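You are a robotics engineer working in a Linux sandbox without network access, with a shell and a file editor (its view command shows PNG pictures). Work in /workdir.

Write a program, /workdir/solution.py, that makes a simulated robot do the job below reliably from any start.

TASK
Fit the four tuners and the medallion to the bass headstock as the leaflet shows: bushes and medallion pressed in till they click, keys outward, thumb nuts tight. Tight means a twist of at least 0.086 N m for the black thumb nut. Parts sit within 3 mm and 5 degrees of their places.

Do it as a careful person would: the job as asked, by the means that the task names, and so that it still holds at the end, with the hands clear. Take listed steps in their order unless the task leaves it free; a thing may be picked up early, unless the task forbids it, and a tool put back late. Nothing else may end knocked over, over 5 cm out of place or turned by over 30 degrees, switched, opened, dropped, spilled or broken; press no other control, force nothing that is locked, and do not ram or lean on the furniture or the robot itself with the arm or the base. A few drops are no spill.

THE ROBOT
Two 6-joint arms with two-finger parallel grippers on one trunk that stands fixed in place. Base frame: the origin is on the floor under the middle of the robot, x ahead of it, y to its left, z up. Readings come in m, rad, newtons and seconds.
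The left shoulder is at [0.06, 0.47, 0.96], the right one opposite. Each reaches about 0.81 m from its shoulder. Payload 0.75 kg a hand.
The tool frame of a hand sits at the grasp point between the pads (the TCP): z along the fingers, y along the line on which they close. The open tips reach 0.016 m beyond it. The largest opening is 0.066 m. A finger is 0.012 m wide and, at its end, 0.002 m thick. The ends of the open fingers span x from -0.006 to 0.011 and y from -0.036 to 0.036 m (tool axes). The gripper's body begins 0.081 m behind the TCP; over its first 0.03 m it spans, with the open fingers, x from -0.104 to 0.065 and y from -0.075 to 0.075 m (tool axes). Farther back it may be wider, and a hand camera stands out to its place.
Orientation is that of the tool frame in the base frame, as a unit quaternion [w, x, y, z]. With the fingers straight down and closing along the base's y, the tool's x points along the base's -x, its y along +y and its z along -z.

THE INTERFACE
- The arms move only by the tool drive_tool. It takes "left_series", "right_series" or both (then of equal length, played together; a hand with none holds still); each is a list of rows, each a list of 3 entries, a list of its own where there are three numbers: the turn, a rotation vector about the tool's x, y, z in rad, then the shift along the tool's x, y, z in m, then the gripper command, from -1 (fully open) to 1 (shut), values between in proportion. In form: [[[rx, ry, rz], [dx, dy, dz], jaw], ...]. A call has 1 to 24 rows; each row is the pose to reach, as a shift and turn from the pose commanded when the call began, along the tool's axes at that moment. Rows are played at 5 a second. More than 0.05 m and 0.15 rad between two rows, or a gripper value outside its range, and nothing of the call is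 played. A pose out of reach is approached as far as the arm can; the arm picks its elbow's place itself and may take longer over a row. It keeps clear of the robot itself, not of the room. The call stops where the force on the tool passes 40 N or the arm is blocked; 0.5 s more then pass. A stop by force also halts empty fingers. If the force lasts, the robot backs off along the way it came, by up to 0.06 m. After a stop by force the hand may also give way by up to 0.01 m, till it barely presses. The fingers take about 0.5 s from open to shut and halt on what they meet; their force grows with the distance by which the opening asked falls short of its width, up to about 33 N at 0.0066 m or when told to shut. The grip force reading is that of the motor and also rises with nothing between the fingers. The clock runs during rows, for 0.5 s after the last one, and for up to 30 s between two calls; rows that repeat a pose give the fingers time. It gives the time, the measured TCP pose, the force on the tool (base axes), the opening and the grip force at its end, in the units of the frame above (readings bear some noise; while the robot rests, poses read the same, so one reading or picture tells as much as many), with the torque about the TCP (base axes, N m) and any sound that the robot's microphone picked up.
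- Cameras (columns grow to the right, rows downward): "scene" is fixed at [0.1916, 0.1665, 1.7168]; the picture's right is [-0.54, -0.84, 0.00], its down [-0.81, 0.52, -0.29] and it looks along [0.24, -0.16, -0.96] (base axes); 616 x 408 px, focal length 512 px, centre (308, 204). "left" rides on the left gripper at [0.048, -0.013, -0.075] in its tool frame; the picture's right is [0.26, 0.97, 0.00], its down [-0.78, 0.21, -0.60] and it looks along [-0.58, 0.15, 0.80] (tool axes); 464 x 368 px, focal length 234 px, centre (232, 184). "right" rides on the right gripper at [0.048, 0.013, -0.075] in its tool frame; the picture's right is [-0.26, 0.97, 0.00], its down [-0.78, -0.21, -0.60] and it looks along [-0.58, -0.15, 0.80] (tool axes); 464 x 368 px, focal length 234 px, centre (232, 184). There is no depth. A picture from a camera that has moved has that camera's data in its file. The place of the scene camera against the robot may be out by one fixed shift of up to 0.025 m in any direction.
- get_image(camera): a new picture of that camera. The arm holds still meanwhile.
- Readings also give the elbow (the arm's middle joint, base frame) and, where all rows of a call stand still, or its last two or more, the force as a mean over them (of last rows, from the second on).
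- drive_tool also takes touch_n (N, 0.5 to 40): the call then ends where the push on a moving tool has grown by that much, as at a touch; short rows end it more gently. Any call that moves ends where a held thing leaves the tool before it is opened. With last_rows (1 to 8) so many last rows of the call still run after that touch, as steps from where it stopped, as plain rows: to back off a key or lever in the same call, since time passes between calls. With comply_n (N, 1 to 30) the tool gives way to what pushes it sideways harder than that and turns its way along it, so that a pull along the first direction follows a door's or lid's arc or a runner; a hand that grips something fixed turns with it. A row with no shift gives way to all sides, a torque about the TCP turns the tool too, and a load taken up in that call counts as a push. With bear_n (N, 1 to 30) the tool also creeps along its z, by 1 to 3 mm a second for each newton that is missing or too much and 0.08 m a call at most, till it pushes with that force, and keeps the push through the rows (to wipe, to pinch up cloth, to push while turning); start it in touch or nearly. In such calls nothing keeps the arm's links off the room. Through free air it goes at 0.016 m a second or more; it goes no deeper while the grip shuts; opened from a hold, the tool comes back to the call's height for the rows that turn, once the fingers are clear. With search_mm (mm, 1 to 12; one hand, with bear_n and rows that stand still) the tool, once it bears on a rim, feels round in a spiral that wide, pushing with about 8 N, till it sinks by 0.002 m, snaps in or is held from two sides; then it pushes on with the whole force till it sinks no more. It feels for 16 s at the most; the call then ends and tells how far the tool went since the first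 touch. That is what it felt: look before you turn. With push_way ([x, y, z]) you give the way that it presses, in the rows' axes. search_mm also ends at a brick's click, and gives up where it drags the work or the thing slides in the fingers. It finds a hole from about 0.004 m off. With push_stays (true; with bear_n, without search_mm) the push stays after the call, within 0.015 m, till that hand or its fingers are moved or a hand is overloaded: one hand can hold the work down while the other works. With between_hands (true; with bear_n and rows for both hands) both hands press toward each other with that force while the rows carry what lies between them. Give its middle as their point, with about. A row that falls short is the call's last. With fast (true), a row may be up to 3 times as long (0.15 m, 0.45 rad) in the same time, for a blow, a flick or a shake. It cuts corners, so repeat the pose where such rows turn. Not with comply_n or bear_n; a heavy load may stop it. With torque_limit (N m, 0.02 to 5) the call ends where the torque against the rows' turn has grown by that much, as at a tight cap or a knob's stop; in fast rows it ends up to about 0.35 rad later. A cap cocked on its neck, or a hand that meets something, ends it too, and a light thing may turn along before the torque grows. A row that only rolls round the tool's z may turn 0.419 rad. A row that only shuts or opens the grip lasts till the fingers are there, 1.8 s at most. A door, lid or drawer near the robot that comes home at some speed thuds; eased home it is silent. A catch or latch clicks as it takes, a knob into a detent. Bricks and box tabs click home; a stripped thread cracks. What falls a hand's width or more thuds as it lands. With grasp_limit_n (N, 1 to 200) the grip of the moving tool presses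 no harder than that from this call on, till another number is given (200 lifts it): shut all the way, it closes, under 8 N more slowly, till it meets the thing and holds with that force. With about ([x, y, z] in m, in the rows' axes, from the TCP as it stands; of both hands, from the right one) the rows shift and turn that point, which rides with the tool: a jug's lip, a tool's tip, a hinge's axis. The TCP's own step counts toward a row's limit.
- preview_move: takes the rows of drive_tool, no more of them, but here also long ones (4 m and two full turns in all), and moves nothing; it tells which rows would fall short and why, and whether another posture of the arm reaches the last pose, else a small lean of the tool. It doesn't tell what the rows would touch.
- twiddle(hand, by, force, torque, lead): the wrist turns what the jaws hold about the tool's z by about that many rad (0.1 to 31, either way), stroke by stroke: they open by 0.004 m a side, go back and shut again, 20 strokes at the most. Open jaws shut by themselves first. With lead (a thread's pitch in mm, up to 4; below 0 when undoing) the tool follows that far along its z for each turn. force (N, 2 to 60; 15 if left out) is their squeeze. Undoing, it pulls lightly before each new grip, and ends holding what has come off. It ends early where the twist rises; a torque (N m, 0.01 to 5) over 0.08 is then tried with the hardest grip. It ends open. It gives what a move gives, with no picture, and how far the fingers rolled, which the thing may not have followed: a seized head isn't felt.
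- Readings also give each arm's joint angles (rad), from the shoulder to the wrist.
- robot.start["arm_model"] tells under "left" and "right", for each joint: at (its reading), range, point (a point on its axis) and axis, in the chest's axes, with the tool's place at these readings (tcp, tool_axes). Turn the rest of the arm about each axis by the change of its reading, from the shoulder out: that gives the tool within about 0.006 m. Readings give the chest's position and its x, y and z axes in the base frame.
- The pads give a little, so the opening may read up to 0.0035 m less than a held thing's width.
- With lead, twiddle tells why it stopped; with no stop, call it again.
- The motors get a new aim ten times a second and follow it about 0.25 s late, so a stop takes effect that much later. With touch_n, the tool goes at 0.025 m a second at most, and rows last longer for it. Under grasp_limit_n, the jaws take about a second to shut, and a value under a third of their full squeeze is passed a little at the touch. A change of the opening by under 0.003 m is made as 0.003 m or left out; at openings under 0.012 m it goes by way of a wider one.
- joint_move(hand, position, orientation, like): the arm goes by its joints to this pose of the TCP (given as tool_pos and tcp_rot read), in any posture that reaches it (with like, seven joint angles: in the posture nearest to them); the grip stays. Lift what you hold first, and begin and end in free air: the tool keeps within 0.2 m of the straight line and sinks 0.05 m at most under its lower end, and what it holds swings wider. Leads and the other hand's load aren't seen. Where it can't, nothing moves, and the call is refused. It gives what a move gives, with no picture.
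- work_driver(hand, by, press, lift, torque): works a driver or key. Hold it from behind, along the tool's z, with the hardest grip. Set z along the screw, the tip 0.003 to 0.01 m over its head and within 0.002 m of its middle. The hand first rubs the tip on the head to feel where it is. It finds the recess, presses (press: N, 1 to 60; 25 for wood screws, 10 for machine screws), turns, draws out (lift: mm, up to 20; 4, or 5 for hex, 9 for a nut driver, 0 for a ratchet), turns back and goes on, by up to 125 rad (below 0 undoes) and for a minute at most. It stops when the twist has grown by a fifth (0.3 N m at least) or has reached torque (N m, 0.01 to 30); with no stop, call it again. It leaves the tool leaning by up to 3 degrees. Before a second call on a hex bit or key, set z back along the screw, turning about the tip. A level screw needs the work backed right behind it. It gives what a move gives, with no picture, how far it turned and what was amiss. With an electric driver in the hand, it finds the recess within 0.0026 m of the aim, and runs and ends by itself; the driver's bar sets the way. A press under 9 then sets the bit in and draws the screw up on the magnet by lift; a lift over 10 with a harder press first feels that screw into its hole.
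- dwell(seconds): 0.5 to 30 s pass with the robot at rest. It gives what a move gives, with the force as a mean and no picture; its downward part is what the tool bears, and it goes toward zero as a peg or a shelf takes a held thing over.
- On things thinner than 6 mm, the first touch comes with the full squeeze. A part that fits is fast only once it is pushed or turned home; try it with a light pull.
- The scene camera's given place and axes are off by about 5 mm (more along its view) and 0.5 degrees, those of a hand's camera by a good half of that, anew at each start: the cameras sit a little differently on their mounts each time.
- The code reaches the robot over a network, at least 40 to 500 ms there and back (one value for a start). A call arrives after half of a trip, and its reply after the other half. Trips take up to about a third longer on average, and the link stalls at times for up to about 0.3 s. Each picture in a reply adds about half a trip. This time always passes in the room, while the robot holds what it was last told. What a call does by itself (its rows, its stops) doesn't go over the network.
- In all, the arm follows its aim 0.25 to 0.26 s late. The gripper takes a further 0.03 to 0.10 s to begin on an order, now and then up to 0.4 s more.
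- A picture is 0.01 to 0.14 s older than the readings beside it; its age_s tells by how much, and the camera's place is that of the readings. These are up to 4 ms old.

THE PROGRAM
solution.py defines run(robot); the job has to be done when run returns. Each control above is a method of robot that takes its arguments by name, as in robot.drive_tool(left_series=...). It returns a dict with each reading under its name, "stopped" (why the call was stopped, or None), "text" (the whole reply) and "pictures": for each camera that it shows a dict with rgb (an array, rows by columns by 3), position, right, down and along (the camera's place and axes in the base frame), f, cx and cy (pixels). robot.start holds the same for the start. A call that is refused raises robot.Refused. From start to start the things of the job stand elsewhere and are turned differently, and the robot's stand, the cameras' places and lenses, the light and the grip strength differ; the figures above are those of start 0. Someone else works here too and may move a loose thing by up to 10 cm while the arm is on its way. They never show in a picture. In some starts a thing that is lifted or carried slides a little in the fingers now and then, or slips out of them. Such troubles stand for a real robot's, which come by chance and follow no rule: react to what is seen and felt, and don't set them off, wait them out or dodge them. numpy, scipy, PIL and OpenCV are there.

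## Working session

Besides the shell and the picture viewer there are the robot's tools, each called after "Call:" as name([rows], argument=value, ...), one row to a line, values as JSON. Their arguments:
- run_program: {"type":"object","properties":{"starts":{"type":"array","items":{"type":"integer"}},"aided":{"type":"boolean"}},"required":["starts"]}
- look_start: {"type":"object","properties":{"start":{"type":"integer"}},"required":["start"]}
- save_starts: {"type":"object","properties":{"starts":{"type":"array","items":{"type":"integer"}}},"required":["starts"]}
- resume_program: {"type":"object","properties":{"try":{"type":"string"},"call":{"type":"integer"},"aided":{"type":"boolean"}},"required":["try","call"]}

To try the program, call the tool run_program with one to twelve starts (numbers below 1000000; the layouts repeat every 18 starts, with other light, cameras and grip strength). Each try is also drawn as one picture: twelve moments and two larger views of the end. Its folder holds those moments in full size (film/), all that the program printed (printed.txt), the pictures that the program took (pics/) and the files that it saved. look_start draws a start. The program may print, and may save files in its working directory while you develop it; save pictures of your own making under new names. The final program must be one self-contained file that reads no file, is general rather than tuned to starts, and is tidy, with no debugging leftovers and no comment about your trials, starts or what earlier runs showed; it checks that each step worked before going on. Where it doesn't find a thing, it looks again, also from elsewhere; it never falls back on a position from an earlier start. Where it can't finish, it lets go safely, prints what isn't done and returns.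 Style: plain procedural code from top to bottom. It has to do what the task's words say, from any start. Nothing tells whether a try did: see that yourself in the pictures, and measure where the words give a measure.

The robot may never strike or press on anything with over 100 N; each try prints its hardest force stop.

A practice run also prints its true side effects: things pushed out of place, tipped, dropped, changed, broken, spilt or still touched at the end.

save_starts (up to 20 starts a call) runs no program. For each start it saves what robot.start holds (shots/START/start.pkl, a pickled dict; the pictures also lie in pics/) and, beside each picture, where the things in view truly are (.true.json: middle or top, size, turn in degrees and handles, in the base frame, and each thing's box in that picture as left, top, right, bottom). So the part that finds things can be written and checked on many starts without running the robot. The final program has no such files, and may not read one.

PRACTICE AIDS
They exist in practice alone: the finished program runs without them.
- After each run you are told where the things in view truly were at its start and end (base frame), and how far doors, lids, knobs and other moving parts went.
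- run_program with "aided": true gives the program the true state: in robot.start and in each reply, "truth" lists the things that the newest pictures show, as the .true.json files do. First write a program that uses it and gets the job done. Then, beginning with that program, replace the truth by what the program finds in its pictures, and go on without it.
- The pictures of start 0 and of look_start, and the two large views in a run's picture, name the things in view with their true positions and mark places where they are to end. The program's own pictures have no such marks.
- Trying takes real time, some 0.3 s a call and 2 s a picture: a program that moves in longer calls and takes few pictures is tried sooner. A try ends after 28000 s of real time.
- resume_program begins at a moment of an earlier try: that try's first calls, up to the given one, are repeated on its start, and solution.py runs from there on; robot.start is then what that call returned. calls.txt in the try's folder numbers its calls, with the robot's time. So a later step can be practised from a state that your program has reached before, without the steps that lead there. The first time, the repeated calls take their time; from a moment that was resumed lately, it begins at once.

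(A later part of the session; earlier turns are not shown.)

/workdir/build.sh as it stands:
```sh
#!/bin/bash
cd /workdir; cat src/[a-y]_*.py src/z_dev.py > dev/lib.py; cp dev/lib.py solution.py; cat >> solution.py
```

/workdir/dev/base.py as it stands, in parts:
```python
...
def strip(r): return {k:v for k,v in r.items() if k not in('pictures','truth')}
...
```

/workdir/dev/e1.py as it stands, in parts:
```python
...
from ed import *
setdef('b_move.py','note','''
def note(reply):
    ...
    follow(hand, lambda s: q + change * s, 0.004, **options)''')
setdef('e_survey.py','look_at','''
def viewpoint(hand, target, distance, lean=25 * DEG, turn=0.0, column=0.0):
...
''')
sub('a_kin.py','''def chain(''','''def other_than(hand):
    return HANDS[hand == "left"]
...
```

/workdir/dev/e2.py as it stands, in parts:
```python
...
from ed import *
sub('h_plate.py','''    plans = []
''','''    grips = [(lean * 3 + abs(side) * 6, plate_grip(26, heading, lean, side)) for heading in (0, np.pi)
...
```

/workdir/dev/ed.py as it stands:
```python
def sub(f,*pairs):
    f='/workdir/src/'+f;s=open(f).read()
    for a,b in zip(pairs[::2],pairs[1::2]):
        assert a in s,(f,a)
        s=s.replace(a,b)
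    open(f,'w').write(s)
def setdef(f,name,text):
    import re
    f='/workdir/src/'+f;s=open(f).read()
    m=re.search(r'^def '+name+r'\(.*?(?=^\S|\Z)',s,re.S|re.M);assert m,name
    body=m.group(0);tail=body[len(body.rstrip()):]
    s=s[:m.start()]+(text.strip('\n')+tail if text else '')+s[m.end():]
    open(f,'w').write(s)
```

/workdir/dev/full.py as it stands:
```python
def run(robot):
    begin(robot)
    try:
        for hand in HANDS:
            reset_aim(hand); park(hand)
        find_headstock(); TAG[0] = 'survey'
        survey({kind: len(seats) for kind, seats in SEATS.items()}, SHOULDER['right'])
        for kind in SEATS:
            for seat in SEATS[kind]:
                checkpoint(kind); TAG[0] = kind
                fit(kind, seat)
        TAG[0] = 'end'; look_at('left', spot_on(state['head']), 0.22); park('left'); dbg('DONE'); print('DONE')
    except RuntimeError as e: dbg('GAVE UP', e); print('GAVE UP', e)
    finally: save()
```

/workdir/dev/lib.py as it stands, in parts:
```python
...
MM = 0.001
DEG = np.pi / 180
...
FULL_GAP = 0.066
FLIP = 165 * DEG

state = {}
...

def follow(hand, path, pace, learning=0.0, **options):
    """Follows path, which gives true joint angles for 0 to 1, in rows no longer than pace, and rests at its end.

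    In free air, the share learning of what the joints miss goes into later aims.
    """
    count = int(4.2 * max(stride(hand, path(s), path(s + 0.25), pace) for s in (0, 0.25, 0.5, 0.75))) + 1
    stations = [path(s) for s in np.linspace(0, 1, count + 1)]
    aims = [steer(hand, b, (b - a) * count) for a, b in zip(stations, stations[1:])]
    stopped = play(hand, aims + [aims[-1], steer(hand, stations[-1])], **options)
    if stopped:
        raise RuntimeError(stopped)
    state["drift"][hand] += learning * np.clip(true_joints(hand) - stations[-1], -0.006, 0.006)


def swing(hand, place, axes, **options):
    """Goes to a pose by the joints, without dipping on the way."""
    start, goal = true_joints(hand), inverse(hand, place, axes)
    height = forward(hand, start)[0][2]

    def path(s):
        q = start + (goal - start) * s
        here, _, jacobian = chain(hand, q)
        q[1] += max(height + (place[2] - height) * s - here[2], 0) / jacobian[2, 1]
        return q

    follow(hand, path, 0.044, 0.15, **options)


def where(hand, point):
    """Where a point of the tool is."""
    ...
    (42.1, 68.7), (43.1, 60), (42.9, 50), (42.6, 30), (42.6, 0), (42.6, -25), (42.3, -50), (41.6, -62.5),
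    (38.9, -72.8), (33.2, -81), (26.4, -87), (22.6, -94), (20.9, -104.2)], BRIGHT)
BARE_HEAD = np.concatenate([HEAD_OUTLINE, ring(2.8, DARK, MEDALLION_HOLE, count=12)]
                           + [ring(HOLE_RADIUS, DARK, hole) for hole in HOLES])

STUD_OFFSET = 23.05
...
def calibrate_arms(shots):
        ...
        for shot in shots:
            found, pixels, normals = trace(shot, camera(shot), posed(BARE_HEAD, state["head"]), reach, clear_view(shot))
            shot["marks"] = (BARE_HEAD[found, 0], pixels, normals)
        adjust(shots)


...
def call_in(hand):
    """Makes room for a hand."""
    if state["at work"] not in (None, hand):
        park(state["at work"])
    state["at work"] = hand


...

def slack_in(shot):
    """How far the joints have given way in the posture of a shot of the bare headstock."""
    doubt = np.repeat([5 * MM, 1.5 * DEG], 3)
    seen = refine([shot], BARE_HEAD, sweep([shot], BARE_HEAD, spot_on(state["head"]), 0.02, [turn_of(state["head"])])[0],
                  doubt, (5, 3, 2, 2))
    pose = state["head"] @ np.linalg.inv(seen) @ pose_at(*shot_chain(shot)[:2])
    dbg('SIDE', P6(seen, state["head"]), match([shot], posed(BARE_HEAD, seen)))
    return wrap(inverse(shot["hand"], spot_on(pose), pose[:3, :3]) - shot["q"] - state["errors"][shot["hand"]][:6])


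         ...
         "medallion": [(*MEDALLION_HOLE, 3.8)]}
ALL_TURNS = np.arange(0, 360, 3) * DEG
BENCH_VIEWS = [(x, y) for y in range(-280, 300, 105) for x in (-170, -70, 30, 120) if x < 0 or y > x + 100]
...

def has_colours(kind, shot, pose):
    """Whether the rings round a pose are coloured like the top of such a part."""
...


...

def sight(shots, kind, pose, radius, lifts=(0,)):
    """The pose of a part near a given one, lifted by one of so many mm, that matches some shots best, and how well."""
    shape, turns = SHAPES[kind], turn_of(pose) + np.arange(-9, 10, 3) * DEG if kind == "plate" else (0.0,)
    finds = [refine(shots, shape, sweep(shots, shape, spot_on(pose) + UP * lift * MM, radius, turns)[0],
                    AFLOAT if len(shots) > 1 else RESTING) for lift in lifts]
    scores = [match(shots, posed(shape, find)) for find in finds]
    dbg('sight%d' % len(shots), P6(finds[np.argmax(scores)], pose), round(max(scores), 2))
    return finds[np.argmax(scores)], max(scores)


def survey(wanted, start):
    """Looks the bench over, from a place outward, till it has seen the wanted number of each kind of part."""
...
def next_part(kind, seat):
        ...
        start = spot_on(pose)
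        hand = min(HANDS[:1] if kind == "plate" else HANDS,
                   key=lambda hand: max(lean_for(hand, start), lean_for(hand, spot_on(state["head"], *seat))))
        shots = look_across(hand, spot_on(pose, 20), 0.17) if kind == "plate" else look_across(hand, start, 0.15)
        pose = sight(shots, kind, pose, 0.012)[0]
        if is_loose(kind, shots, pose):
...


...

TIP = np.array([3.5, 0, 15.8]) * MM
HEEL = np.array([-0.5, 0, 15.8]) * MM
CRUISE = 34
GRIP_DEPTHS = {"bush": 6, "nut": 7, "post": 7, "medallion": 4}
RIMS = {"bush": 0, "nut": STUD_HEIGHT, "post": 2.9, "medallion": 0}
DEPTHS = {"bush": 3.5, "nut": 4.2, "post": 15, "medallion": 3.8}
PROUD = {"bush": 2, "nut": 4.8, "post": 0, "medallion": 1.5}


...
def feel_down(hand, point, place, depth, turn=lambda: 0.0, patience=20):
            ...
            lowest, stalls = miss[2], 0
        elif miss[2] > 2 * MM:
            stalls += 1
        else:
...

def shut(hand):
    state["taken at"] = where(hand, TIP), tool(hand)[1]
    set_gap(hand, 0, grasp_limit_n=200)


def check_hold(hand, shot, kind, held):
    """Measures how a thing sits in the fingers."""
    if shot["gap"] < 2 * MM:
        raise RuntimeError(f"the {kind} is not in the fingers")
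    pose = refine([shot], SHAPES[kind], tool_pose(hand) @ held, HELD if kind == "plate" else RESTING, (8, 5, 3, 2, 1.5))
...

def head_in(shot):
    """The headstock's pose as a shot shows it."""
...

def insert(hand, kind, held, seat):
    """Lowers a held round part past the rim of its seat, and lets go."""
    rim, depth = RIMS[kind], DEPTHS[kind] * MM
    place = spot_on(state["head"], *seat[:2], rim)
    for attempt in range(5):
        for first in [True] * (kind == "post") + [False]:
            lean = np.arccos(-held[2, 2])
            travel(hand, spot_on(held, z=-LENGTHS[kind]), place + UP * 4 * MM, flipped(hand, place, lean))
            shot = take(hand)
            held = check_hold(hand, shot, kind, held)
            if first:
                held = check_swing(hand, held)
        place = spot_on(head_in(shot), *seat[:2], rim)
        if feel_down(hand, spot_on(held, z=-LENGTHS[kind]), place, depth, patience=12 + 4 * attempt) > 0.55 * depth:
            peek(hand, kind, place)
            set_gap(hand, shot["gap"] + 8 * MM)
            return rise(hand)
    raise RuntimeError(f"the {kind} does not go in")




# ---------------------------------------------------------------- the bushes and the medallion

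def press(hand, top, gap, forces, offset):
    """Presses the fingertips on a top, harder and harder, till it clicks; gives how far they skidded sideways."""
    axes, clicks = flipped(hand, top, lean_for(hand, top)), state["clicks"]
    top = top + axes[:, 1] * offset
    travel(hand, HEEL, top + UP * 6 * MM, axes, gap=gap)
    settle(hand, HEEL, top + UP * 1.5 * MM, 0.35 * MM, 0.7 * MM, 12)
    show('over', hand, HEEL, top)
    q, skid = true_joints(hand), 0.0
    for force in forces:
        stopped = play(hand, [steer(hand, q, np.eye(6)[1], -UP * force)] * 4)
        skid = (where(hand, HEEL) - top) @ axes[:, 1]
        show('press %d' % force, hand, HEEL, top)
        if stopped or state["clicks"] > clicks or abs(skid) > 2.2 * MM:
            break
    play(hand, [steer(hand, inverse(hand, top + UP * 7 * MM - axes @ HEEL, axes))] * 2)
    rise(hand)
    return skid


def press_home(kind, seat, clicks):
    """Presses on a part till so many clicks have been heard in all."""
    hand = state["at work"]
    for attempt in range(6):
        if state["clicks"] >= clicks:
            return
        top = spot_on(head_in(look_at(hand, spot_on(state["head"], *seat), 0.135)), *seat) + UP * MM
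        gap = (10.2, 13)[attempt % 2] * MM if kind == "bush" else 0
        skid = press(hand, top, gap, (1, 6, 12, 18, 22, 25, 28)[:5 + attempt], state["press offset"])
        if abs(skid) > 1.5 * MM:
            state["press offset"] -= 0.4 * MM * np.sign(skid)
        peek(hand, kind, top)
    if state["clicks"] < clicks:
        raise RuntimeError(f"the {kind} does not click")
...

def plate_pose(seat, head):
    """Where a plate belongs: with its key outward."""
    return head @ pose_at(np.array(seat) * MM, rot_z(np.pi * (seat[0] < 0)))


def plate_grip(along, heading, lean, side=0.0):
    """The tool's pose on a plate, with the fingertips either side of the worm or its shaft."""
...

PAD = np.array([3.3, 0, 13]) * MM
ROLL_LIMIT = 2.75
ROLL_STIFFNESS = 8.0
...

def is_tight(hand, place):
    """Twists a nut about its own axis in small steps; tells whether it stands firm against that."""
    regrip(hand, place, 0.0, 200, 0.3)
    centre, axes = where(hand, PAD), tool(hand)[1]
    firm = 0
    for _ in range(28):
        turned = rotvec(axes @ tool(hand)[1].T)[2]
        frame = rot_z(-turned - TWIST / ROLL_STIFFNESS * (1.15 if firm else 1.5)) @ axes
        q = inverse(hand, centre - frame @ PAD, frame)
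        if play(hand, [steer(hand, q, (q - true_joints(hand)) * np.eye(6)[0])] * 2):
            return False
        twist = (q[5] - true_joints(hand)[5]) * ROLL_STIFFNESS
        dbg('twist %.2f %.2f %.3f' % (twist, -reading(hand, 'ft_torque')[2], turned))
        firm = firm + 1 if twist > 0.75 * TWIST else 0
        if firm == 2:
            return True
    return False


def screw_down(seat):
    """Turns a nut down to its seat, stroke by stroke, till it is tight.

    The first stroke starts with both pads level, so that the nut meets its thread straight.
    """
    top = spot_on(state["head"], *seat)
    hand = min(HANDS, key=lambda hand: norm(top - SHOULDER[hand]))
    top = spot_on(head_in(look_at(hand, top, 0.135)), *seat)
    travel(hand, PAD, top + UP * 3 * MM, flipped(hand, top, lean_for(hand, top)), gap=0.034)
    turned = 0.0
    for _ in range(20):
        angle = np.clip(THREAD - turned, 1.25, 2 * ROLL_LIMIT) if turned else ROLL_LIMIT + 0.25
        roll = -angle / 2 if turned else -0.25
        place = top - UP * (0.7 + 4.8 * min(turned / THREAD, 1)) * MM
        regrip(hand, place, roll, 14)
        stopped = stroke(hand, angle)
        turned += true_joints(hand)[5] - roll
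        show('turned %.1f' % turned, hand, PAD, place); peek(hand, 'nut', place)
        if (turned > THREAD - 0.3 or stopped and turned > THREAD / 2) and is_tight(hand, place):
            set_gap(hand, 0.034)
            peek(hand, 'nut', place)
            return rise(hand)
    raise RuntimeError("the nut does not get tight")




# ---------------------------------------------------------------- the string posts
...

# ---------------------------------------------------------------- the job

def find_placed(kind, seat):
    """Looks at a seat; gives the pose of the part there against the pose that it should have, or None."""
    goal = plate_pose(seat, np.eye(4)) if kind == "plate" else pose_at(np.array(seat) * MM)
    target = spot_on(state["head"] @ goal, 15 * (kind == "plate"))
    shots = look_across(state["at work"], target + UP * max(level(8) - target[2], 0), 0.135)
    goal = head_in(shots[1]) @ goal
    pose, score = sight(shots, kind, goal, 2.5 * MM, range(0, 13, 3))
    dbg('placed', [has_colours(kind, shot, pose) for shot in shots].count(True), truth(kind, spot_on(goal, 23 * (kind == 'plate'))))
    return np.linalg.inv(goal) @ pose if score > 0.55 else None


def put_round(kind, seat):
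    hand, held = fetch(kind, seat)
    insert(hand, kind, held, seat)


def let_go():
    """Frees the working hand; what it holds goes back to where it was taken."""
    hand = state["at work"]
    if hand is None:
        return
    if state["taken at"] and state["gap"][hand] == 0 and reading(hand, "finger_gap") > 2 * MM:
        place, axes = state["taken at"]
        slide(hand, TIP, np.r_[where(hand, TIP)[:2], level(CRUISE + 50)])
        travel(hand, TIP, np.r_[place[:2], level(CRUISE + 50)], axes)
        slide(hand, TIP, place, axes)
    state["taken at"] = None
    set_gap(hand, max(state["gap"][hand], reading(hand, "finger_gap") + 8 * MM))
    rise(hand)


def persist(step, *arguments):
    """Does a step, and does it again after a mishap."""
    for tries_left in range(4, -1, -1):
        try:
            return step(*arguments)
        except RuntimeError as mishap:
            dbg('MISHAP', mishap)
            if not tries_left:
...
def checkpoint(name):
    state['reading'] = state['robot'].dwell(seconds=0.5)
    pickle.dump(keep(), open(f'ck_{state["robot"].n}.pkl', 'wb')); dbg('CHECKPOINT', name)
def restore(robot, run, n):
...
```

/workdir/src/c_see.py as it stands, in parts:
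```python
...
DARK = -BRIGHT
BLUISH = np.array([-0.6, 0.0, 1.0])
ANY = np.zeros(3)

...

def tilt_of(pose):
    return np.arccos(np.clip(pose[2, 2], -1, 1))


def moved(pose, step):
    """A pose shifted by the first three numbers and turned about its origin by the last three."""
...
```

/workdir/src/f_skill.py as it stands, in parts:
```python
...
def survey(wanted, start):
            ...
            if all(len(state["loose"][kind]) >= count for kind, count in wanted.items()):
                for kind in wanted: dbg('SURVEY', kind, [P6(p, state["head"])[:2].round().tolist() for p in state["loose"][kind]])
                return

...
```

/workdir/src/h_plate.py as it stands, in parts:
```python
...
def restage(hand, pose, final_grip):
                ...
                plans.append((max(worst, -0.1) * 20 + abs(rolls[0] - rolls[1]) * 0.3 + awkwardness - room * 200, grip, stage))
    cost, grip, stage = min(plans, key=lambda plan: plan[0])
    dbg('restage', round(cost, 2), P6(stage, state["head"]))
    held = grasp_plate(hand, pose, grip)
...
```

```bash
cd /workdir && cp -r src /tmp/src_039 && cat > dev/e3.py <<'E'
from ed import *
setdef('b_move.py','follow','''
def follow(hand, path, pace, learning=0.0, **options):
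    """Follows path, which gives true joint angles for 0 to 1, in rows no longer than pace, and rests at its end.

    In free air, the share learning of what the joints miss goes into later aims.
    """
    count = int(4.2 * max(stride(hand, path(s), path(s + 0.25), pace) for s in (0, 0.25, 0.5, 0.75))) + 1
    stations = [path(s) for s in np.linspace(0, 1, count + 1)]
    aims = [steer(hand, b, (b - a) * count) for a, b in zip(stations, stations[1:])]
    stopped = play(hand, aims + [aims[-1], steer(hand, stations[-1])], **options)
    if stopped:
        raise RuntimeError(stopped)
    if norm(tool(hand)[0] - forward(hand, stations[-1])[0]) > 0.02:
        reset_aim(hand)
        raise RuntimeError(f"the {hand} hand is not where it was sent")
    state["drift"][hand] += learning * np.clip(true_joints(hand) - stations[-1], -0.006, 0.006)


def lowest_tip(hand, q):
    """The height of the lower fingertip at the joint angles q, were the fingers wide open."""
    place, axes = forward(hand, q)
    return (place + axes @ TIP)[2] - abs(axes[2, 1]) * FULL_GAP / 2
''')
setdef('b_move.py','swing','''
def swing(hand, place, axes, **options):
    """Goes to a pose by the joints, in a slight arc, so that the fingers don't dip on the way."""
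    start, goal = true_joints(hand), inverse(hand, place, axes)
    first, last = lowest_tip(hand, start), lowest_tip(hand, goal)
    arc = 0.012 * min(abs(goal - start).max(), 1)**2

    def path(s):
        q = start + (goal - start) * s
        dip = first + (last - first) * s + arc * np.sin(np.pi * s) - lowest_tip(hand, q)
        q[1] += max(dip, 0) / chain(hand, q)[2][2, 1]
        return q

    follow(hand, path, 0.044, 0.15, **options)
''')
sub('a_kin.py','FLIP = 165 * DEG\n','''
# Points of the tool frame: between the middles of the fingertips, their rear corners and the pads' ends.
TIP = np.array([3.5, 0, 15.8]) * MM
HEEL = np.array([-0.5, 0, 15.8]) * MM
PAD = np.array([3.3, 0, 13]) * MM
''')
sub('f_skill.py','''TIP = np.array([3.5, 0, 15.8]) * MM
HEEL = np.array([-0.5, 0, 15.8]) * MM
''','')
sub('i_nut.py','PAD = np.array([3.3, 0, 13]) * MM\n','')
sub('c_see.py','''(22.6, -94), (20.9, -104.2)], BRIGHT)
BARE_HEAD = np.concatenate([HEAD_OUTLINE, ring(2.8, DARK, MEDALLION_HOLE, count=12)]
                           + [ring(HOLE_RADIUS, DARK, hole) for hole in HOLES])
''','''(22.6, -94), (20.9, -104.2)], ANY)
HOLE_RINGS = {tuple(hole): ring(HOLE_RADIUS, DARK, hole) for hole in HOLES}
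HOLE_RINGS[tuple(MEDALLION_HOLE)] = ring(2.8, DARK, MEDALLION_HOLE, count=12)
ALL_HOLES = np.concatenate(list(HOLE_RINGS.values()))
BARE_HEAD = np.r_[HEAD_OUTLINE, ALL_HOLES]
''')
sub('d_cal.py','posed(BARE_HEAD, state["head"]), reach','posed(ALL_HOLES, state["head"]), reach','(BARE_HEAD[found, 0], pixels','(ALL_HOLES[found, 0], pixels')
setdef('e_survey.py','slack_in','''
def slack_in(shot):
    """How far the joints have given way in the posture of a shot of the bare headstock."""
    rough = sweep([shot], BARE_HEAD, spot_on(state["head"]), 0.02, [turn_of(state["head"])])[0]
    seen = refine([shot], ALL_HOLES, rough, np.repeat([5 * MM, 1.5 * DEG], 3), (5, 3, 2, 2))
    pose = state["head"] @ np.linalg.inv(seen) @ pose_at(*shot_chain(shot)[:2])
    dbg('SIDE', P6(seen, state["head"]), match([shot], posed(BARE_HEAD, seen)))
    return wrap(inverse(shot["hand"], spot_on(pose), pose[:3, :3]) - shot["q"] - state["errors"][shot["hand"]][:6])
''')
E
cd dev && python e3.py && cd .. && grep -n FLIP src/*.py; ./build.sh < dev/full.py; cat > dev/t5.py <<'E'
import sys,glob; sys.path.insert(0,'dev')
from lib import *
import lib
def recal(L):
    S=[s for s in L if s['tag']=='']; shots=[];side=[]
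    for h in HANDS:
        own=[s for s in S if s['hand']==h]; side.append(own[-1])
        for s in own[:-2]:
            s['slack']=np.zeros(6)
            if mark_holes(s): shots.append(s)
    adjust(shots); adjust(shots); calibrate_arms(shots); return shots,side
if __name__=='__main__':
  for d in sorted(glob.glob('/workdir/runs/039_*')):
    L=load('39:'+d.split('start')[1]); T=pose_at([0.533,0.063,0.784]); old=P6(state['head'],T); e0={h:state['errors'][h].copy() for h in HANDS}
    H0=state['head'].copy()
    shots,side=recal(L)
    print(d[-2:],len(shots),old[[0,1,2,5]],P6(state['head'],T)[[0,1,2,5]],'miss %.2f'%max(np.median(abs(s['miss'])) for s in shots),*[((state['errors'][h]-e0[h])[:6]/DEG).round(1) for h in HANDS])
    for s in side: slack_in(s)
E
python dev/t5.py; grep -h SIDE runs/039_*/dbg.txt | cut -c1-70 | head -24
```

```text
t1 17 [2.7 8.8 2.7 1. ] [3.  9.  1.1 0.9] miss 0.41 [ 0.   0.2 -0.1  0.  -0.   0.1] [ 0.   0.2 -0.1 -0.  -0.1  0.1]
SIDE [ 1.3  1.  -0.6 -0.   0.2  0.1] 0.9189513714025087
SIDE [ 3.5 -1.5  0.6 -0.2 -0.6 -0.6] 0.9385880581935222
10 17 [ 1.7 -2.4  6.4 -0.9] [ 1.9 -2.3  4.7 -1. ] miss 0.35 [-0.   0.1  0.   0.1 -0.1  0.1] [ 0.   0.2 -0.1 -0.1 -0.1  0.2]
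SIDE [ 0.1 -0.   0.3  0.1 -0.2  0.1] 0.936689255691178
SIDE [0.  0.7 1.  0.1 0.4 0. ] 0.9054156011758162
11 17 [6.  6.5 1.2 0.9] [6.1 6.7 0.4 0.9] miss 0.36 [ 0.   0.1 -0.  -0.  -0.   0.1] [ 0.   0.1 -0.  -0.  -0.1  0.1]
SIDE [-0.4 -1.1 -0.1 -0.   0.4 -0.3] 0.9183336478653774
SIDE [-0.2  1.3  0.7  0.1  0.1  0.2] 0.9071918837887086
12 17 [-4.5  2.7  4.9 -0.1] [-4.6  2.5  4.  -0.1] miss 0.30 [-0.   0.1 -0.   0.  -0.  -0.1] [ 0.   0.   0.1 -0.  -0.   0. ]
SIDE [ 0.2  0.5 -0.6  0.1  0.2  0.1] 0.922450092449183
SIDE [ 2.  -1.1  0.3  0.2 -0.2 -0.3] 0.9088664513700979
13 18 [-0.8 -6.7  3.  -0.5] [-0.7 -6.2  2.1 -0.7] miss 0.32 [-0.1 -0.   0.1  0.4 -0.2  0. ] [ 0.1  0.1 -0.1 -0.1 -0.1  0.3]
SIDE [ 0.6  0.2  0.4  0.  -0.3  0.2] 0.945311077199595
SIDE [ 2.9 -0.6  1.6  0.2 -0.5 -0.3] 0.9361692749355568
14 17 [-3.1  6.2  1.7  0.7] [-3.3  6.2  1.6  0.7] miss 0.21 [-0. -0.  0.  0.  0. -0.] [ 0. -0.  0.  0.  0.  0.]
SIDE [-0.4 -0.3 -0.3 -0.   0.3  0.1] 0.9226777247598952
SIDE [ 1.8 -1.   0.2 -0.  -0.2 -0.4] 0.9160122507929167
15 17 [3.1 2.7 3.4 0.5] [3.5 2.5 3.4 0.5] miss 0.26 [-0.   0.  -0.   0.1 -0.  -0. ] [-0.   0.  -0.1  0.   0.  -0. ]
SIDE [-0.  -0.3 -0.1 -0.2 -0.2 -0.1] 0.9412471633323907
SIDE [-1.3  0.7 -0.1  0.   0.5  0.4] 0.91275006707475
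16 17 [-2.5 -4.7 -1.6 -0.7] [-2.6 -4.6 -1.5 -0.7] miss 0.31 [ 0. -0.  0. -0.  0.  0.] [ 0. -0. -0. -0.  0.  0.]
SIDE [-1.7 -1.4 -1.2 -0.2  0.8 -0.5] 0.9158802875864291
SIDE [-1.4  2.   0.7  0.4  0.4  0.5] 0.9205391583389042
17 17 [ 0.8  1.6 19.5  1.1] [5.3 2.5 2.8 0.3] miss 0.31 [ 0.   1.9 -0.7  0.7 -0.8  0.7] [-0.   2.1 -1.  -0.3 -1.   0.7]
SIDE [-2.3 -0.9 -0.8 -0.4  0.4 -0.4] 0.9456868651381778
SIDE [ 2.8 -0.6  1.4  0.3 -0.4 -0.4] 0.9379103082177955
t2 17 [ 5.7 -4.2  0.8 -0.3] [ 5.6 -4.4 -0.  -0.4] miss 0.32 [-0.   0.1 -0.   0.  -0.   0. ] [ 0.   0.1  0.  -0.  -0.   0.1]
SIDE [-0.8 -0.4 -0.7 -0.1  0.6 -0.4] 0.917774423753084
SIDE [ 0.2 -0.5 -0.7 -0.1  0.1 -0. ] 0.946365600141614
t3 16 [ 1.8 -2.   4.1 -0.1] [ 1.7 -2.2  4.  -0.1] miss 0.27 [-0.  0. -0.  0. -0. -0.] [ 0.  -0.   0.  -0.1  0.   0.1]
SIDE [ 1.1  0.1  0.9  0.  -0.4  0.1] 0.9412822987414556
SIDE [ 0.4  0.3  1.2  0.2 -0.2 -0.1] 0.9351948680852522
t9 17 [-0.5 -3.9  0.6 -0.7] [-0.7 -3.7  0.2 -0.7] miss 0.24 [-0.  0.  0.  0.  0. -0.] [ 0.  0. -0.  0.  0.  0.]
SIDE [-1.6 -1.4 -0.5 -0.3  0.4 -0.2] 0.9378879709170124
SIDE [-1.1  1.7  0.1  0.3  0.4  0.3] 0.9218310095197353
53 88s SIDE [ 1.9  1.  -1.2 -0.4  0.7 -0. ] 0.8794681019525528
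53 88s SIDE [ 5.3 -1.3 -0.1  0.4 -0.2 -0.2] 0.8906604354683283
53 87s SIDE [ 2.  -0.   0.1 -0.5 -0.  -0. ] 0.910814940436953
53 87s SIDE [ 1.9  1.1 -0.5  0.7  0.6  0.4] 0.8595062636202438
53 95s SIDE [ 0.2 -1.4 -0.5 -0.4  0.7 -0.5] 0.886369781211457
53 95s SIDE [ 0.   0.8  1.4 -0.3 -0.   0. ] 0.894766075807364
53 89s SIDE [ 0.6  0.6 -0.8  0.   0.1  0.2] 0.911827923660582
53 89s SIDE [ 3.1 -0.8 -0.5  0.7  0.1  0.1] 0.8724768518239463
53 85s SIDE [ 3.6  1.6 -0.6 -0.8 -0.1  0.3] 0.9050831750841637
53 85s SIDE [ 4.3 -1.3  1.   0.2 -0.2 -0.1] 0.913838992113482
53 84s SIDE [-0.1 -0.4 -0.5 -0.2  0.2  0. ] 0.9126136340585249
53 84s SIDE [ 1.9 -0.8 -0.1  0.1 -0.3 -0.2] 0.9046853545062319
53 89s SIDE [ 0.7 -0.  -0.2 -0.4 -0.  -0.1] 0.9331970217293262
53 89s SIDE [-1.2  0.8 -0.2 -0.1  0.6  0.5] 0.8883260176913411
53 85s SIDE [-1.1 -1.8 -2.  -0.6  1.4 -0.7] 0.8581580918702173
53 85s SIDE [-0.8  2.4 -0.1  0.6  0.9  0.9] 0.883108471600976
53 104s SIDE [ 3.8  2.2  2.3 -1.4 -1.5  0.8] 0.887325977406584
53 104s SIDE [ 9.6 -4.1  6.2 -0.5 -1.1 -1.3] 0.8320708518762796
53 100s SIDE [-0.  -0.5 -1.1 -0.4  1.  -0.4] 0.8756338020598585
53 100s SIDE [-0.1 -1.   0.4 -1.3  0.3  0. ] 0.8508957239024492
53 105s SIDE [ 1.5  0.   0.5 -0.2 -0.2  0. ] 0.9301972256110451
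53 105s SIDE [1.2 0.2 0.1 0.5 0.2 0.3] 0.9067083629147153
53 92s SIDE [-1.4 -1.4 -0.8 -0.4  0.6 -0.3] 0.9292090241912325
53 92s SIDE [-0.6  2.3 -0.6  0.6  0.8  0.6] 0.8776862679085098
```

```bash
cd /workdir && cat > dev/pk.py <<'E'
import sys,re,glob,numpy as np
R={}
for d in sorted(sum([glob.glob(f'/workdir/runs/{int(a):03d}_*') for a in sys.argv[1:]],[])):
    cur=[]
    for l in open(d+'/dbg.txt'):
        w=l.split()
        if w[2]=='peck': cur.append(-float(re.search(r'\[(.*?)\]',l).group(1).split()[2])); continue
        if cur and w[2]!='HEARD': R.setdefault(kind,[]).append((cur[-1],len(cur))); cur=[]
        if w[2]=='CHECKPOINT': kind=w[3]
for k,v in R.items():
    v=sorted(v); print(k,len(v),'pecks med/max',np.median([n for _,n in v]),max(n for _,n in v),' '.join('%.1f/%d'%x for x in v[:22]))
E
python dev/pk.py 39
```

```text
bush 53 pecks med/max 7.0 32 -19.4/30 -18.3/26 -16.9/22 -15.3/20 -15.2/15 -0.5/18 0.0/23 0.2/16 0.2/26 0.6/32 2.3/16 2.3/18 2.5/20 2.7/9 2.8/16 2.8/22 3.0/12 3.1/14 3.5/3 3.5/4 3.6/2 3.6/5
plate 92 pecks med/max 3.0 16 -1.9/4 -1.8/4 -1.2/5 -0.9/1 -0.8/2 -0.8/2 -0.5/2 -0.3/1 -0.2/2 -0.2/3 0.1/12 0.3/2 0.3/2 0.5/2 0.7/15 0.9/2 3.0/4 3.0/7 3.0/16 3.1/2 3.1/4 3.3/4
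nut 37 pecks med/max 6.0 15 -1.6/15 4.2/6 4.2/12 4.2/13 4.3/5 4.4/6 4.4/8 4.4/9 4.5/3 4.5/6 4.5/6 4.6/6 4.6/9 4.7/5 4.7/6 4.7/7 4.8/3 4.9/5 4.9/9 5.0/9 5.2/5 5.2/8
post 46 pecks med/max 10.0 42 -0.6/14 0.0/13 0.1/15 0.2/17 1.2/20 1.4/17 2.1/15 2.3/8 2.4/12 2.7/19 11.6/42 14.6/30 15.1/6 15.1/10 15.1/12 15.1/16 15.1/19 15.2/9 15.2/9 15.2/17 15.3/12 15.4/6
medallion 11 pecks med/max 8.0 24 0.3/16 0.6/16 3.9/7 4.0/24 4.1/13 4.2/5 4.3/8 4.3/10 4.4/3 4.8/4 5.0/4
```

```bash
cd /workdir && cat > dev/e4.py <<'E'
from ed import *
setdef('f_skill.py','sight','''
def sight(shots, kind, pose, radius, lifts=(0,)):
    """The pose of a part near a given one, lifted by one of so many mm, that matches some shots best, and how well."""
    shape = SHAPES[kind]
    turns = turn_of(pose) + ALL_TURNS[abs(ALL_TURNS) <= radius * 40 * (kind == "plate")]
    finds = [refine(shots, shape, sweep(shots, shape, spot_on(pose) + UP * lift * MM, radius, turns)[0],
                    AFLOAT if len(shots) > 1 else RESTING) for lift in lifts]
    scores = [match(shots, posed(shape, find)) for find in finds]
    dbg('sight%d' % len(shots), P6(finds[np.argmax(scores)], pose), round(max(scores), 2))
    return finds[np.argmax(scores)], max(scores)
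''')
sub('f_skill.py','ALL_TURNS = np.arange(0, 360, 3) * DEG','ALL_TURNS = np.arange(-180, 180, 3) * DEG',
 'pose = sight(shots, kind, pose, 0.012)[0]','pose = sight(shots, kind, pose, 0.012, (0,) if kind == "plate" else (0, -5, -10))[0]',
 'GRIP_DEPTHS = {"bush": 6,','GRIP_DEPTHS = {"bush": 5.3,',
 'DEPTHS = {"bush": 3.5,','DEPTHS = {"bush": 4.3,',
 'PROUD = {"bush": 2, "nut": 4.8, "post": 0, "medallion": 1.5}\n','',
 '''        elif miss[2] > 2 * MM:
''','''        elif miss[2] > min(3.6 * MM, depth - 0.7 * MM):
''')
setdef('f_skill.py','head_in','''
def head_in(shot, seat):
    """The headstock's pose as a shot shows it, by its holes and parts other than those at a seat."""
    marks = [shape for place, shape in state["marks"].items() if place != seat[:2]]
    dbg('head', P6(refine([shot], np.concatenate(marks), state["head"], FIXED), state["head"]))
    return refine([shot], np.concatenate(marks), state["head"], FIXED)
''')
setdef('f_skill.py','shut','''
def shut(hand):
    state["taken at"] = where(hand, TIP), tool(hand)[1]
    set_gap(hand, 0, grasp_limit_n=200)


def is_holding(hand):
    return state["gap"][hand] == 0 and reading(hand, "finger_gap") > 2 * MM
''')
sub('f_skill.py','''    if shot["gap"] < 2 * MM:
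''','''    if not is_holding(hand):
''')
setdef('f_skill.py','insert','''
def insert(hand, kind, held, seat):
    """Lowers a held round part past the rim of its seat, and lets go."""
    place, depth = spot_on(state["head"], *seat[:2], RIMS[kind]), DEPTHS[kind] * MM
    for attempt, share in enumerate((0.85, 0.85, 0.7, 0.6, 0.5, 0.5)):
        try:
            for is_last in [False] * (kind == "post") + [True]:
                lean = np.arccos(-held[2, 2])
                travel(hand, spot_on(held, z=-LENGTHS[kind]), place + UP * 4 * MM, flipped(hand, place, lean))
                shot = take(hand)
                held = check_hold(hand, shot, kind, held)
                held = held if is_last else check_swing(hand, held)
            place = spot_on(head_in(shot, seat), *seat[:2], RIMS[kind])
            if feel_down(hand, spot_on(held, z=-LENGTHS[kind]), place, depth, patience=14 + 4 * attempt) > share * depth:
                peek(hand, kind, place)
                set_gap(hand, shot["gap"] + 8 * MM)
                return rise(hand)
        except RuntimeError:
            dbg('MISHAP in insert')
            if not is_holding(hand):
                raise
    raise RuntimeError(f"the {kind} does not go in")


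def put_round(kind, seat):
    hand, held = fetch(kind, seat)
    insert(hand, kind, held, seat)
''')
open('/workdir/src/g_bush.py','w').write('''

# ---------------------------------------------------------------- the bushes and the medallion

def press(hand, top, gap, forces, offset=0.0):
    """Presses the fingertips on a top, harder and harder, till it clicks; gives how far they skidded sideways."""
    axes, clicks = flipped(hand, top, lean_for(hand, top)), state["clicks"]
    top = top + axes[:, 1] * offset
    travel(hand, HEEL, top + UP * 6 * MM, axes, gap=gap)
    settle(hand, HEEL, top + UP * 1.5 * MM, 0.35 * MM, 0.7 * MM, 12)
    show('over', hand, HEEL, top)
    q, skid = true_joints(hand), 0.0
    for force in forces:
        stopped = play(hand, [steer(hand, q, np.eye(6)[1], -UP * force)] * 4)
        skid = (where(hand, HEEL) - top) @ axes[:, 1]
        show('press %d' % force, hand, HEEL, top)
        if stopped or state["clicks"] > clicks or abs(skid) > 2.2 * MM:
            break
    play(hand, [steer(hand, inverse(hand, top + UP * 7 * MM - axes @ HEEL, axes))] * 2)
    reset_aim(hand)
    rise(hand)
    return skid


def press_home(kind, seat, attempt):
    """Presses a part toward its click: a bush on both sides of its rim, anything else in its middle."""
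    hand = state["at work"]
    top = spot_on(head_in(look_at(hand, spot_on(state["head"], *seat), 0.135), seat), *seat) + UP * MM
    gap = (13, 13, 12.5, 13.5)[attempt % 4] * MM if kind == "bush" else 0
    skid = press(hand, top, gap, (1, 6, 12, 18, 22, 25, 28)[:4 + attempt], state["press offset"][hand])
    if abs(skid) > 1.5 * MM:
        state["press offset"][hand] -= 0.4 * MM * np.sign(skid)
    peek(hand, kind, top)
''')
setdef('i_nut.py','is_tight','''
def is_tight(hand, place):
    """Twists a nut about its own axis in small steps; tells whether it stands firm against that."""
    regrip(hand, place, 0.0, 200, 0.3)
    centre, axes = where(hand, PAD), tool(hand)[1]
    twist, firm = 0.0, 0
    for _ in range(30):
        turned = rotvec(axes @ tool(hand)[1].T)[2]
        frame = rot_z(-turned - TWIST / ROLL_STIFFNESS * (1.2 if twist > 0.85 * TWIST else 1.5)) @ axes
        q = inverse(hand, centre - frame @ PAD, frame)
        if play(hand, [steer(hand, q, (q - true_joints(hand)) * np.eye(6)[0])] * 2):
            return False
        twist = (q[5] - true_joints(hand)[5]) * ROLL_STIFFNESS
        dbg('twist %.2f %.2f %.3f' % (twist, -reading(hand, 'ft_torque')[2], turned))
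        firm += twist > 0.75 * TWIST
        if firm == 5:
            return True
    return False
''')
setdef('i_nut.py','screw_down','''
def screw_down(seat):
    """Turns a nut down to its seat, stroke by stroke; tells whether it has got tight.

    The first strokes start with both pads level, so that the nut meets its thread straight.
    """
    top = spot_on(state["head"], *seat)
    hand = min(HANDS, key=lambda hand: norm(top - SHOULDER[hand]))
    top = spot_on(head_in(look_at(hand, top, 0.135), seat), *seat)
    travel(hand, PAD, top + UP * 3 * MM, flipped(hand, top, lean_for(hand, top)), gap=0.034)
    turned = 0.0
    for count in range(22):
        half = np.clip((THREAD - turned) / 2, 0.6, ROLL_LIMIT)
        first, last = (-0.25, 0.3) if count < 2 else (-0.25, half) if count == 2 else (-half, half)
        place = top - UP * (0.7 + 4.8 * min(turned / THREAD, 1)) * MM
        regrip(hand, place, first, 14)
        stopped = stroke(hand, last - first)
        turned += true_joints(hand)[5] - first
        show('turned %.1f' % turned, hand, PAD, place)
        peek(hand, 'nut', place)
        if (turned > THREAD - 0.3 or stopped and turned > THREAD / 2) and is_tight(hand, place):
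            set_gap(hand, 0.034)
            peek(hand, 'nut', place)
            rise(hand)
            return True
    return False
''')
sub('h_plate.py','''def plate_pose(seat, head):
    """Where a plate belongs: with its key outward."""
    return head @ pose_at(np.array(seat) * MM, rot_z(np.pi * (seat[0] < 0)))


''','','plate_pose(','seat_pose(','head_in(shot)','head_in(shot, seat)')
sub('f_skill.py','''def has_colours(''','''def seat_pose(seat, head):
    """The pose that a part should have at a seat; a plate has its key outward."""
    return head @ pose_at(np.array(seat) * MM, rot_z(np.pi * (seat[0] < 0)))


def has_colours(''')
open('/workdir/src/m_job.py','w').write('''

# ---------------------------------------------------------------- the job

LEAST_SCORES = {"bush": 0.72, "plate": 0.58, "nut": 0.48, "post": 0.4, "medallion": 0.5}
MOST_PROUD = {"bush": 3, "plate": 1.8, "nut": 8.5, "post": 4.5, "medallion": 3}


def find_placed(kind, seat):
    """Looks at a seat; gives the pose of the part there against the pose that it should have, or None."""
    target = spot_on(seat_pose(seat, state["head"]), 15 * (kind == "plate"))
    shots = look_across(state["at work"], target + UP * max(level(8) - target[2], 0), 0.135)
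    goal = seat_pose(seat, head_in(shots[1], seat))
    pose, score = sight(shots, kind, goal, (15 if kind == "plate" else 3) * MM, range(0, 25 if kind == "post" else 10, 3))
    if kind == "post":
        score = 1 - sight(shots, "bush", pose_at(spot_on(goal, z=RIMS[kind] - seat[2])), 1.5 * MM)[1]
    dbg('placed', round(score, 2), truth(kind, spot_on(goal, 23 * (kind == 'plate'))))
    return np.linalg.inv(goal) @ pose if score > LEAST_SCORES[kind] else None


def square_up(hand, seat):
    """Shuts the fingers gently on what stands askew at a seat; tells whether anything is there."""
    place = spot_on(state["head"], *seat[:2], max(seat[2] - 3, 1.8))
    look_at(hand, place, 0.15)
    travel(hand, HEEL, place + UP * 10 * MM, flipped(hand, place, lean_for(hand, place)), gap=0.028)
    place -= tool(hand)[1] @ (TIP - HEEL) * [1, 1, 0]
    slide(hand, HEEL, place + UP * MM)
    settle(hand, HEEL, place, 0.6 * MM, 0.6 * MM)
    is_there = set_gap(hand, 0, grasp_limit_n=8) > 10 * MM
    dbg('NOTE square', is_there)
    set_gap(hand, 0.028, grasp_limit_n=200)
    rise(hand)
    return is_there


def is_seated(kind, seat):
    """Whether a part is at a seat; one that lies askew or has stuck there is set right first."""
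    for attempt in range(3):
        offset = find_placed(kind, seat)
        if offset is None and kind in ("plate", "post"):
            return False
        if offset is not None and (norm(offset[:2, 3]) < 1.7 * MM and offset[2, 3] < MOST_PROUD[kind] * MM
                                   and (kind != "plate" or abs(turn_of(offset)) < 4 * DEG)):
            break
        dbg('NOTE askew')
        hand = state["at work"]
        if kind == "plate":
            call_in(PLATE_HAND)
            pose = seat_pose(seat, state["head"]) @ offset
            lay_plate(PLATE_HAND, seat, grasp_plate(PLATE_HAND, pose, final_plate_grip(PLATE_HAND, seat)))
        elif kind == "post":
            press(hand, spot_on(seat_pose(seat, state["head"]) @ offset), 0, (1, 5, 9))
        elif not square_up(other_than(hand) if attempt else hand, seat):
            return False
    return True


def let_go():
    """Frees the working hand; what it still carries goes back to where it was taken."""
    hand, taken = state["at work"], state.pop("taken at", None)
    if taken and is_holding(hand):
        place, axes = taken
        slide(hand, TIP, np.r_[where(hand, TIP)[:2], level(CRUISE + 50)])
        travel(hand, TIP, np.r_[place[:2], level(CRUISE + 50)], axes)
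        slide(hand, TIP, place, axes)
    if state["gap"][hand] == 0:
        set_gap(hand, reading(hand, "finger_gap") + 10 * MM)
    rise(hand)


def fit(kind, seat):
    """Brings a part to a seat and makes it fast; after a mishap it looks how things stand and goes on from there."""
    clicks = state["clicks"] + (kind in ("bush", "medallion"))
    for attempt in range(12):
        try:
            let_go()
            if not attempt or not is_seated(kind, seat):
                (put_plate if kind == "plate" else put_round)(kind, seat)
                continue
            if kind in ("bush", "post", "medallion") and state["clicks"] < clicks:
                press_home(kind, seat, attempt)
            if screw_down(seat) if kind == "nut" else kind == "plate" or state["clicks"] >= clicks:
                return
        except RuntimeError as mishap:
            print(f"Trouble with a {kind}: {mishap}")
            dbg('MISHAP', mishap)
    raise RuntimeError(f"a {kind} could not be fitted")


def persist(step, *arguments):
    """Does a step, and does it again after a mishap."""
    for tries_left in (2, 1, 0):
        try:
            return step(*arguments)
        except RuntimeError:
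            dbg('MISHAP in persist')
            if not tries_left:
                raise


def withdraw():
    """Lets go and takes the working hand clear of the bench."""
    if "head" in state:
        let_go()
    call_in(other_than(state["at work"]))


def begin(robot):
    state.clear()
    state.update({"robot": robot, "reading": robot.start, "clicks": 0, "at work": HANDS[0], "told": {}, "side slack": {},
                  "gap": dict.fromkeys(HANDS, FULL_GAP), "press offset": dict.fromkeys(HANDS, 0.0),
                  "errors": {hand: np.zeros(12) for hand in HANDS}, "drift": {hand: np.zeros(6) for hand in HANDS},
                  "loose": {kind: [] for kind in SEATS}, "marks": dict(HOLE_RINGS), "free spots": []})


def run(robot):
    begin(robot)
    to_do = [(kind, seat) for kind in SEATS for seat in SEATS[kind]]
    try:
        for hand in HANDS:
            reset_aim(hand)
        for hand in HANDS:
            persist(park, hand)
        persist(find_headstock)
        checkpoint('survey')
        persist(survey, {kind: len(SEATS[kind]) for kind in SEATS}, SHOULDER["right"])
        while to_do:
            kind, seat = to_do[0]
            checkpoint(kind)
            fit(kind, seat)
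            if kind != "plate":
                state["marks"][seat[:2]] = posed(SHAPES[kind], seat_pose(seat, np.eye(4)))
            to_do.pop(0)
        print("The four tuners and the medallion are fitted.")
        dbg('DONE')
    except (RuntimeError, robot.Refused) as mishap:
        print(f"Stopped: {mishap}. Not fitted: {', '.join(kind for kind, _ in to_do)}.")
        dbg('GAVE UP', mishap)
    try:
        persist(withdraw)
    except (RuntimeError, robot.Refused) as mishap:
        print(f"A hand could not be taken clear: {mishap}.")
''')
sub('f_skill.py','HANDS[:1] if kind == "plate"','[PLATE_HAND] if kind == "plate"','ALL_TURNS = ','PLATE_HAND = "left"\nALL_TURNS = ')
sub('e_survey.py','''    if state["at work"] not in (None, hand):
''','''    if state["at work"] != hand:
''')
s=open('/workdir/src/z_dev.py').read()
import re
s=re.sub(r'def begin\(robot\):\n.*\n','_begin = begin\ndef begin(robot): _begin(robot); state["robot"] = Counted(robot)\n_run = run\ndef run(robot):\n    try: _run(robot)\n    finally: save()\n',s)
s=s.replace("""    state['reading'] = state['robot'].dwell(seconds=0.5)
    pickle.dump(keep(),""","""    TAG[0] = name
    pickle.dump({**keep(), 'reading': {k: v for k, v in state['reading'].items() if k != 'pictures'}},""")
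open('/workdir/src/z_dev.py','w').write(s)
E
cd dev && python e4.py && cd .. && cat > dev/final.py <<'E'
import glob,re
s=''.join(open(f).read().strip('\n')+'\n\n\n' for f in sorted(glob.glob('/workdir/src/[a-y]_*.py')))
s=re.sub(r'^ *(dbg|show|peek|checkpoint)\(.*\n|^ *(LOG|TAG)\[.*\n','',s,flags=re.M)
s=re.sub(r'\n{4,}','\n\n\n',s).rstrip('\n')+'\n'
open('/workdir/solution.py','w').write(s)
compile(s,'solution.py','exec')
import ast,builtins
t=ast.parse(s); defined=set(dir(builtins))
used={n.id for n in ast.walk(t) if isinstance(n,ast.Name) and isinstance(n.ctx,ast.Load)}
top=set()
for n in t.body:
    if isinstance(n,ast.FunctionDef): top.add(n.name)
    elif isinstance(n,(ast.Import,ast.ImportFrom)): top|={a.asname or a.name for a in n.names}
    else: top|={m.id for m in ast.walk(n) if isinstance(m,ast.Name) and isinstance(m.ctx,ast.Store)}
for f in t.body:
    if isinstance(f,ast.FunctionDef):
        loc={m.id for m in ast.walk(f) if isinstance(m,ast.Name) and isinstance(m.ctx,ast.Store)}|{m.arg for m in ast.walk(f) if isinstance(m,ast.arg)}|{m.name for m in ast.walk(f) if isinstance(m,(ast.FunctionDef,ast.ExceptHandler))}
        u={m.id for m in ast.walk(f) if isinstance(m,ast.Name) and isinstance(m.ctx,ast.Load)}
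        if u-loc-top-defined: print('undefined',f.name,u-loc-top-defined)
        if loc-u-{f.name,'_',None}: print('unused local',f.name,loc-u-{f.name,'_',None})
print('unused',top-used,'lines',s.count('\n'),'long',[i+1 for i,l in enumerate(s.split('\n')) if len(l)>125])
E
python dev/final.py; echo > dev/full.py; ./build.sh < dev/full.py
cat > dev/t6.py <<'E'
import sys,glob; sys.path.insert(0,'dev')
from lib import *
R={}
for d in sorted(glob.glob('/workdir/runs/039_*')):
    st=d.split('start')[1]
    if st in('1','2','17'): continue
    L=load('39:'+st); cks=sorted(int(f.split('_')[-1][:-4]) for f in glob.glob(d+'/ck_*')); jobs=[(k,s) for k in SEATS for s in SEATS[k]]
    heads={int(l.split()[0]):np.array(l.split('[')[1].split(']')[0].split(),float) for l in open(d+'/dbg.txt') if l.split()[2]=='head'}
    for s in L:
        if s['n'] in heads and s['gap']<0.03:
            i=np.searchsorted(cks,s['n'])-1; k,seat=jobs[i]
            state['marks']={**HOLE_RINGS,**pickle.load(open(d+f'/ck_{cks[i]}.pkl','rb'))['marks']}
            marks=[sh for p,sh in state['marks'].items() if p!=seat[:2]]
            v=P6(refine([s],np.concatenate(marks),state['head'],FIXED),state['head'])
            R.setdefault((k,i),[]).append(np.r_[v[:3],heads[s['n']][:3]])
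for k,v in R.items(): v=np.array(v); print(k,len(v),v.mean(0).round(1),v.std(0).round(1),abs(v).max(0))
E
python dev/t6.py
```

```text
undefined survey {'dbg', 'P6'}
unused local restage {'cost'}
unused {'BLUISH', 'tilt_of', 'run'} lines 1407 long [906, 1126]
('bush', np.int64(0)) 9 [0.2 0.1 0.  0.2 0.1 0. ] [0.4 0.4 0.1 0.3 0.4 0.1] [0.8 1.3 0.1 0.8 1.2 0.2]
('bush', np.int64(1)) 9 [-0.1  0.2 -0.   0.   0.1 -0.1] [0.4 0.4 0.1 0.4 0.3 0.1] [1.1 0.8 0.1 0.9 0.7 0.3]
('bush', np.int64(2)) 9 [-0.1  0.1  0.   0.  -0.   0. ] [0.4 0.3 0.1 0.4 0.3 0.1] [0.9 0.5 0.2 0.7 0.6 0.2]
('bush', np.int64(3)) 9 [ 0.2  0.1  0.   0.2 -0.1  0.1] [0.2 0.3 0.1 0.3 0.3 0.1] [0.6 0.6 0.2 0.9 0.6 0.3]
('plate', np.int64(4)) 18 [ 0.2  0.2  0.   0.1  0.2 -0. ] [0.3 0.6 0.  0.3 0.6 0. ] [1.  1.6 0.  0.7 1.3 0.1]
('plate', np.int64(5)) 18 [ 0.1 -0.1 -0.1  0.1 -0.  -0.1] [0.5 0.5 0.  0.5 0.5 0.1] [1.4 0.8 0.1 1.3 0.8 0.4]
('plate', np.int64(6)) 18 [ 0.2  0.1 -0.1  0.2  0.1 -0.1] [0.4 0.6 0.1 0.4 0.5 0.2] [0.8 1.4 0.4 0.8 1.2 0.6]
('plate', np.int64(7)) 18 [ 0.2 -0.  -0.3  0.2 -0.  -0.4] [0.4 0.3 0.4 0.4 0.3 0.3] [1.1 0.9 1.3 1.1 0.9 1.1]
('nut', np.int64(8)) 9 [ 0.1  0.  -0.1  0.2  0.  -0.1] [0.4 0.3 0.1 0.4 0.3 0.1] [0.7 0.6 0.2 0.6 0.5 0.2]
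('nut', np.int64(9)) 9 [ 0.1  0.1 -0.1  0.1  0.1 -0.1] [0.2 0.3 0.2 0.2 0.3 0.2] [0.4 0.8 0.5 0.4 0.8 0.4]
('nut', np.int64(10)) 10 [ 0.1  0.1 -0.1  0.1  0.1 -0.1] [0.4 0.2 0.1 0.4 0.2 0.1] [0.8 0.5 0.2 0.8 0.5 0.2]
('nut', np.int64(11)) 9 [ 0.  -0.2 -0.2  0.  -0.2 -0.2] [0.4 0.2 0.1 0.4 0.2 0.1] [1.  0.6 0.4 0.9 0.6 0.4]
('post', np.int64(12)) 9 [-0.1  0.2 -0.1 -0.1  0.2 -0.1] [0.3 0.2 0.1 0.3 0.2 0.1] [0.5 0.5 0.3 0.5 0.5 0.3]
('post', np.int64(13)) 15 [-0.1  0.2 -0.  -0.   0.2 -0.1] [0.4 0.2 0.1 0.4 0.2 0.1] [0.8 0.6 0.2 0.8 0.6 0.2]
('post', np.int64(14)) 10 [-0.1 -0.1 -0.  -0.1 -0.1 -0. ] [0.3 0.2 0.1 0.2 0.2 0.1] [0.4 0.6 0.2 0.4 0.6 0.2]
('post', np.int64(15)) 12 [ 0.2 -0.   0.   0.2 -0.  -0. ] [0.3 0.2 0.1 0.3 0.2 0.1] [0.6 0.4 0.3 0.6 0.4 0.3]
('medallion', np.int64(16)) 11 [ 0.5 -0.1 -0.1  0.5 -0.1 -0.1] [0.3 0.2 0.1 0.3 0.2 0.1] [1.1 0.4 0.3 1.1 0.4 0.3]
```

```bash
cd /workdir && cat > dev/e5.py <<'E'
from ed import *
sub('f_skill.py','''                for kind in wanted: dbg('SURVEY', kind, [P6(p, state["head"])[:2].round().tolist() for p in state["loose"][kind]])
''','''                dbg('SURVEY', {k: [P6(p, state["head"])[:2].round().astype(int).tolist() for p in state["loose"][k]] for k in wanted})
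''')
sub('c_see.py','BLUISH = np.array([-0.6, 0.0, 1.0])\n','','''def tilt_of(pose):
    return np.arccos(np.clip(pose[2, 2], -1, 1))


''','')
open('/workdir/src/z_dev.py','a').write('def tilt_of(pose): return np.arccos(np.clip(pose[2, 2], -1, 1))\n')
sub('h_plate.py','''    cost, grip, stage = min(plans, key=lambda plan: plan[0])
    dbg('restage', round(cost, 2),''','''    _, grip, stage = min(plans, key=lambda plan: plan[0])
    dbg('restage', round(_, 2),''')
E
cd dev && python e5.py && cd .. && python dev/final.py && ./build.sh < dev/full.py
```

```text
unused {'run'} lines 1401 long [1120]
```

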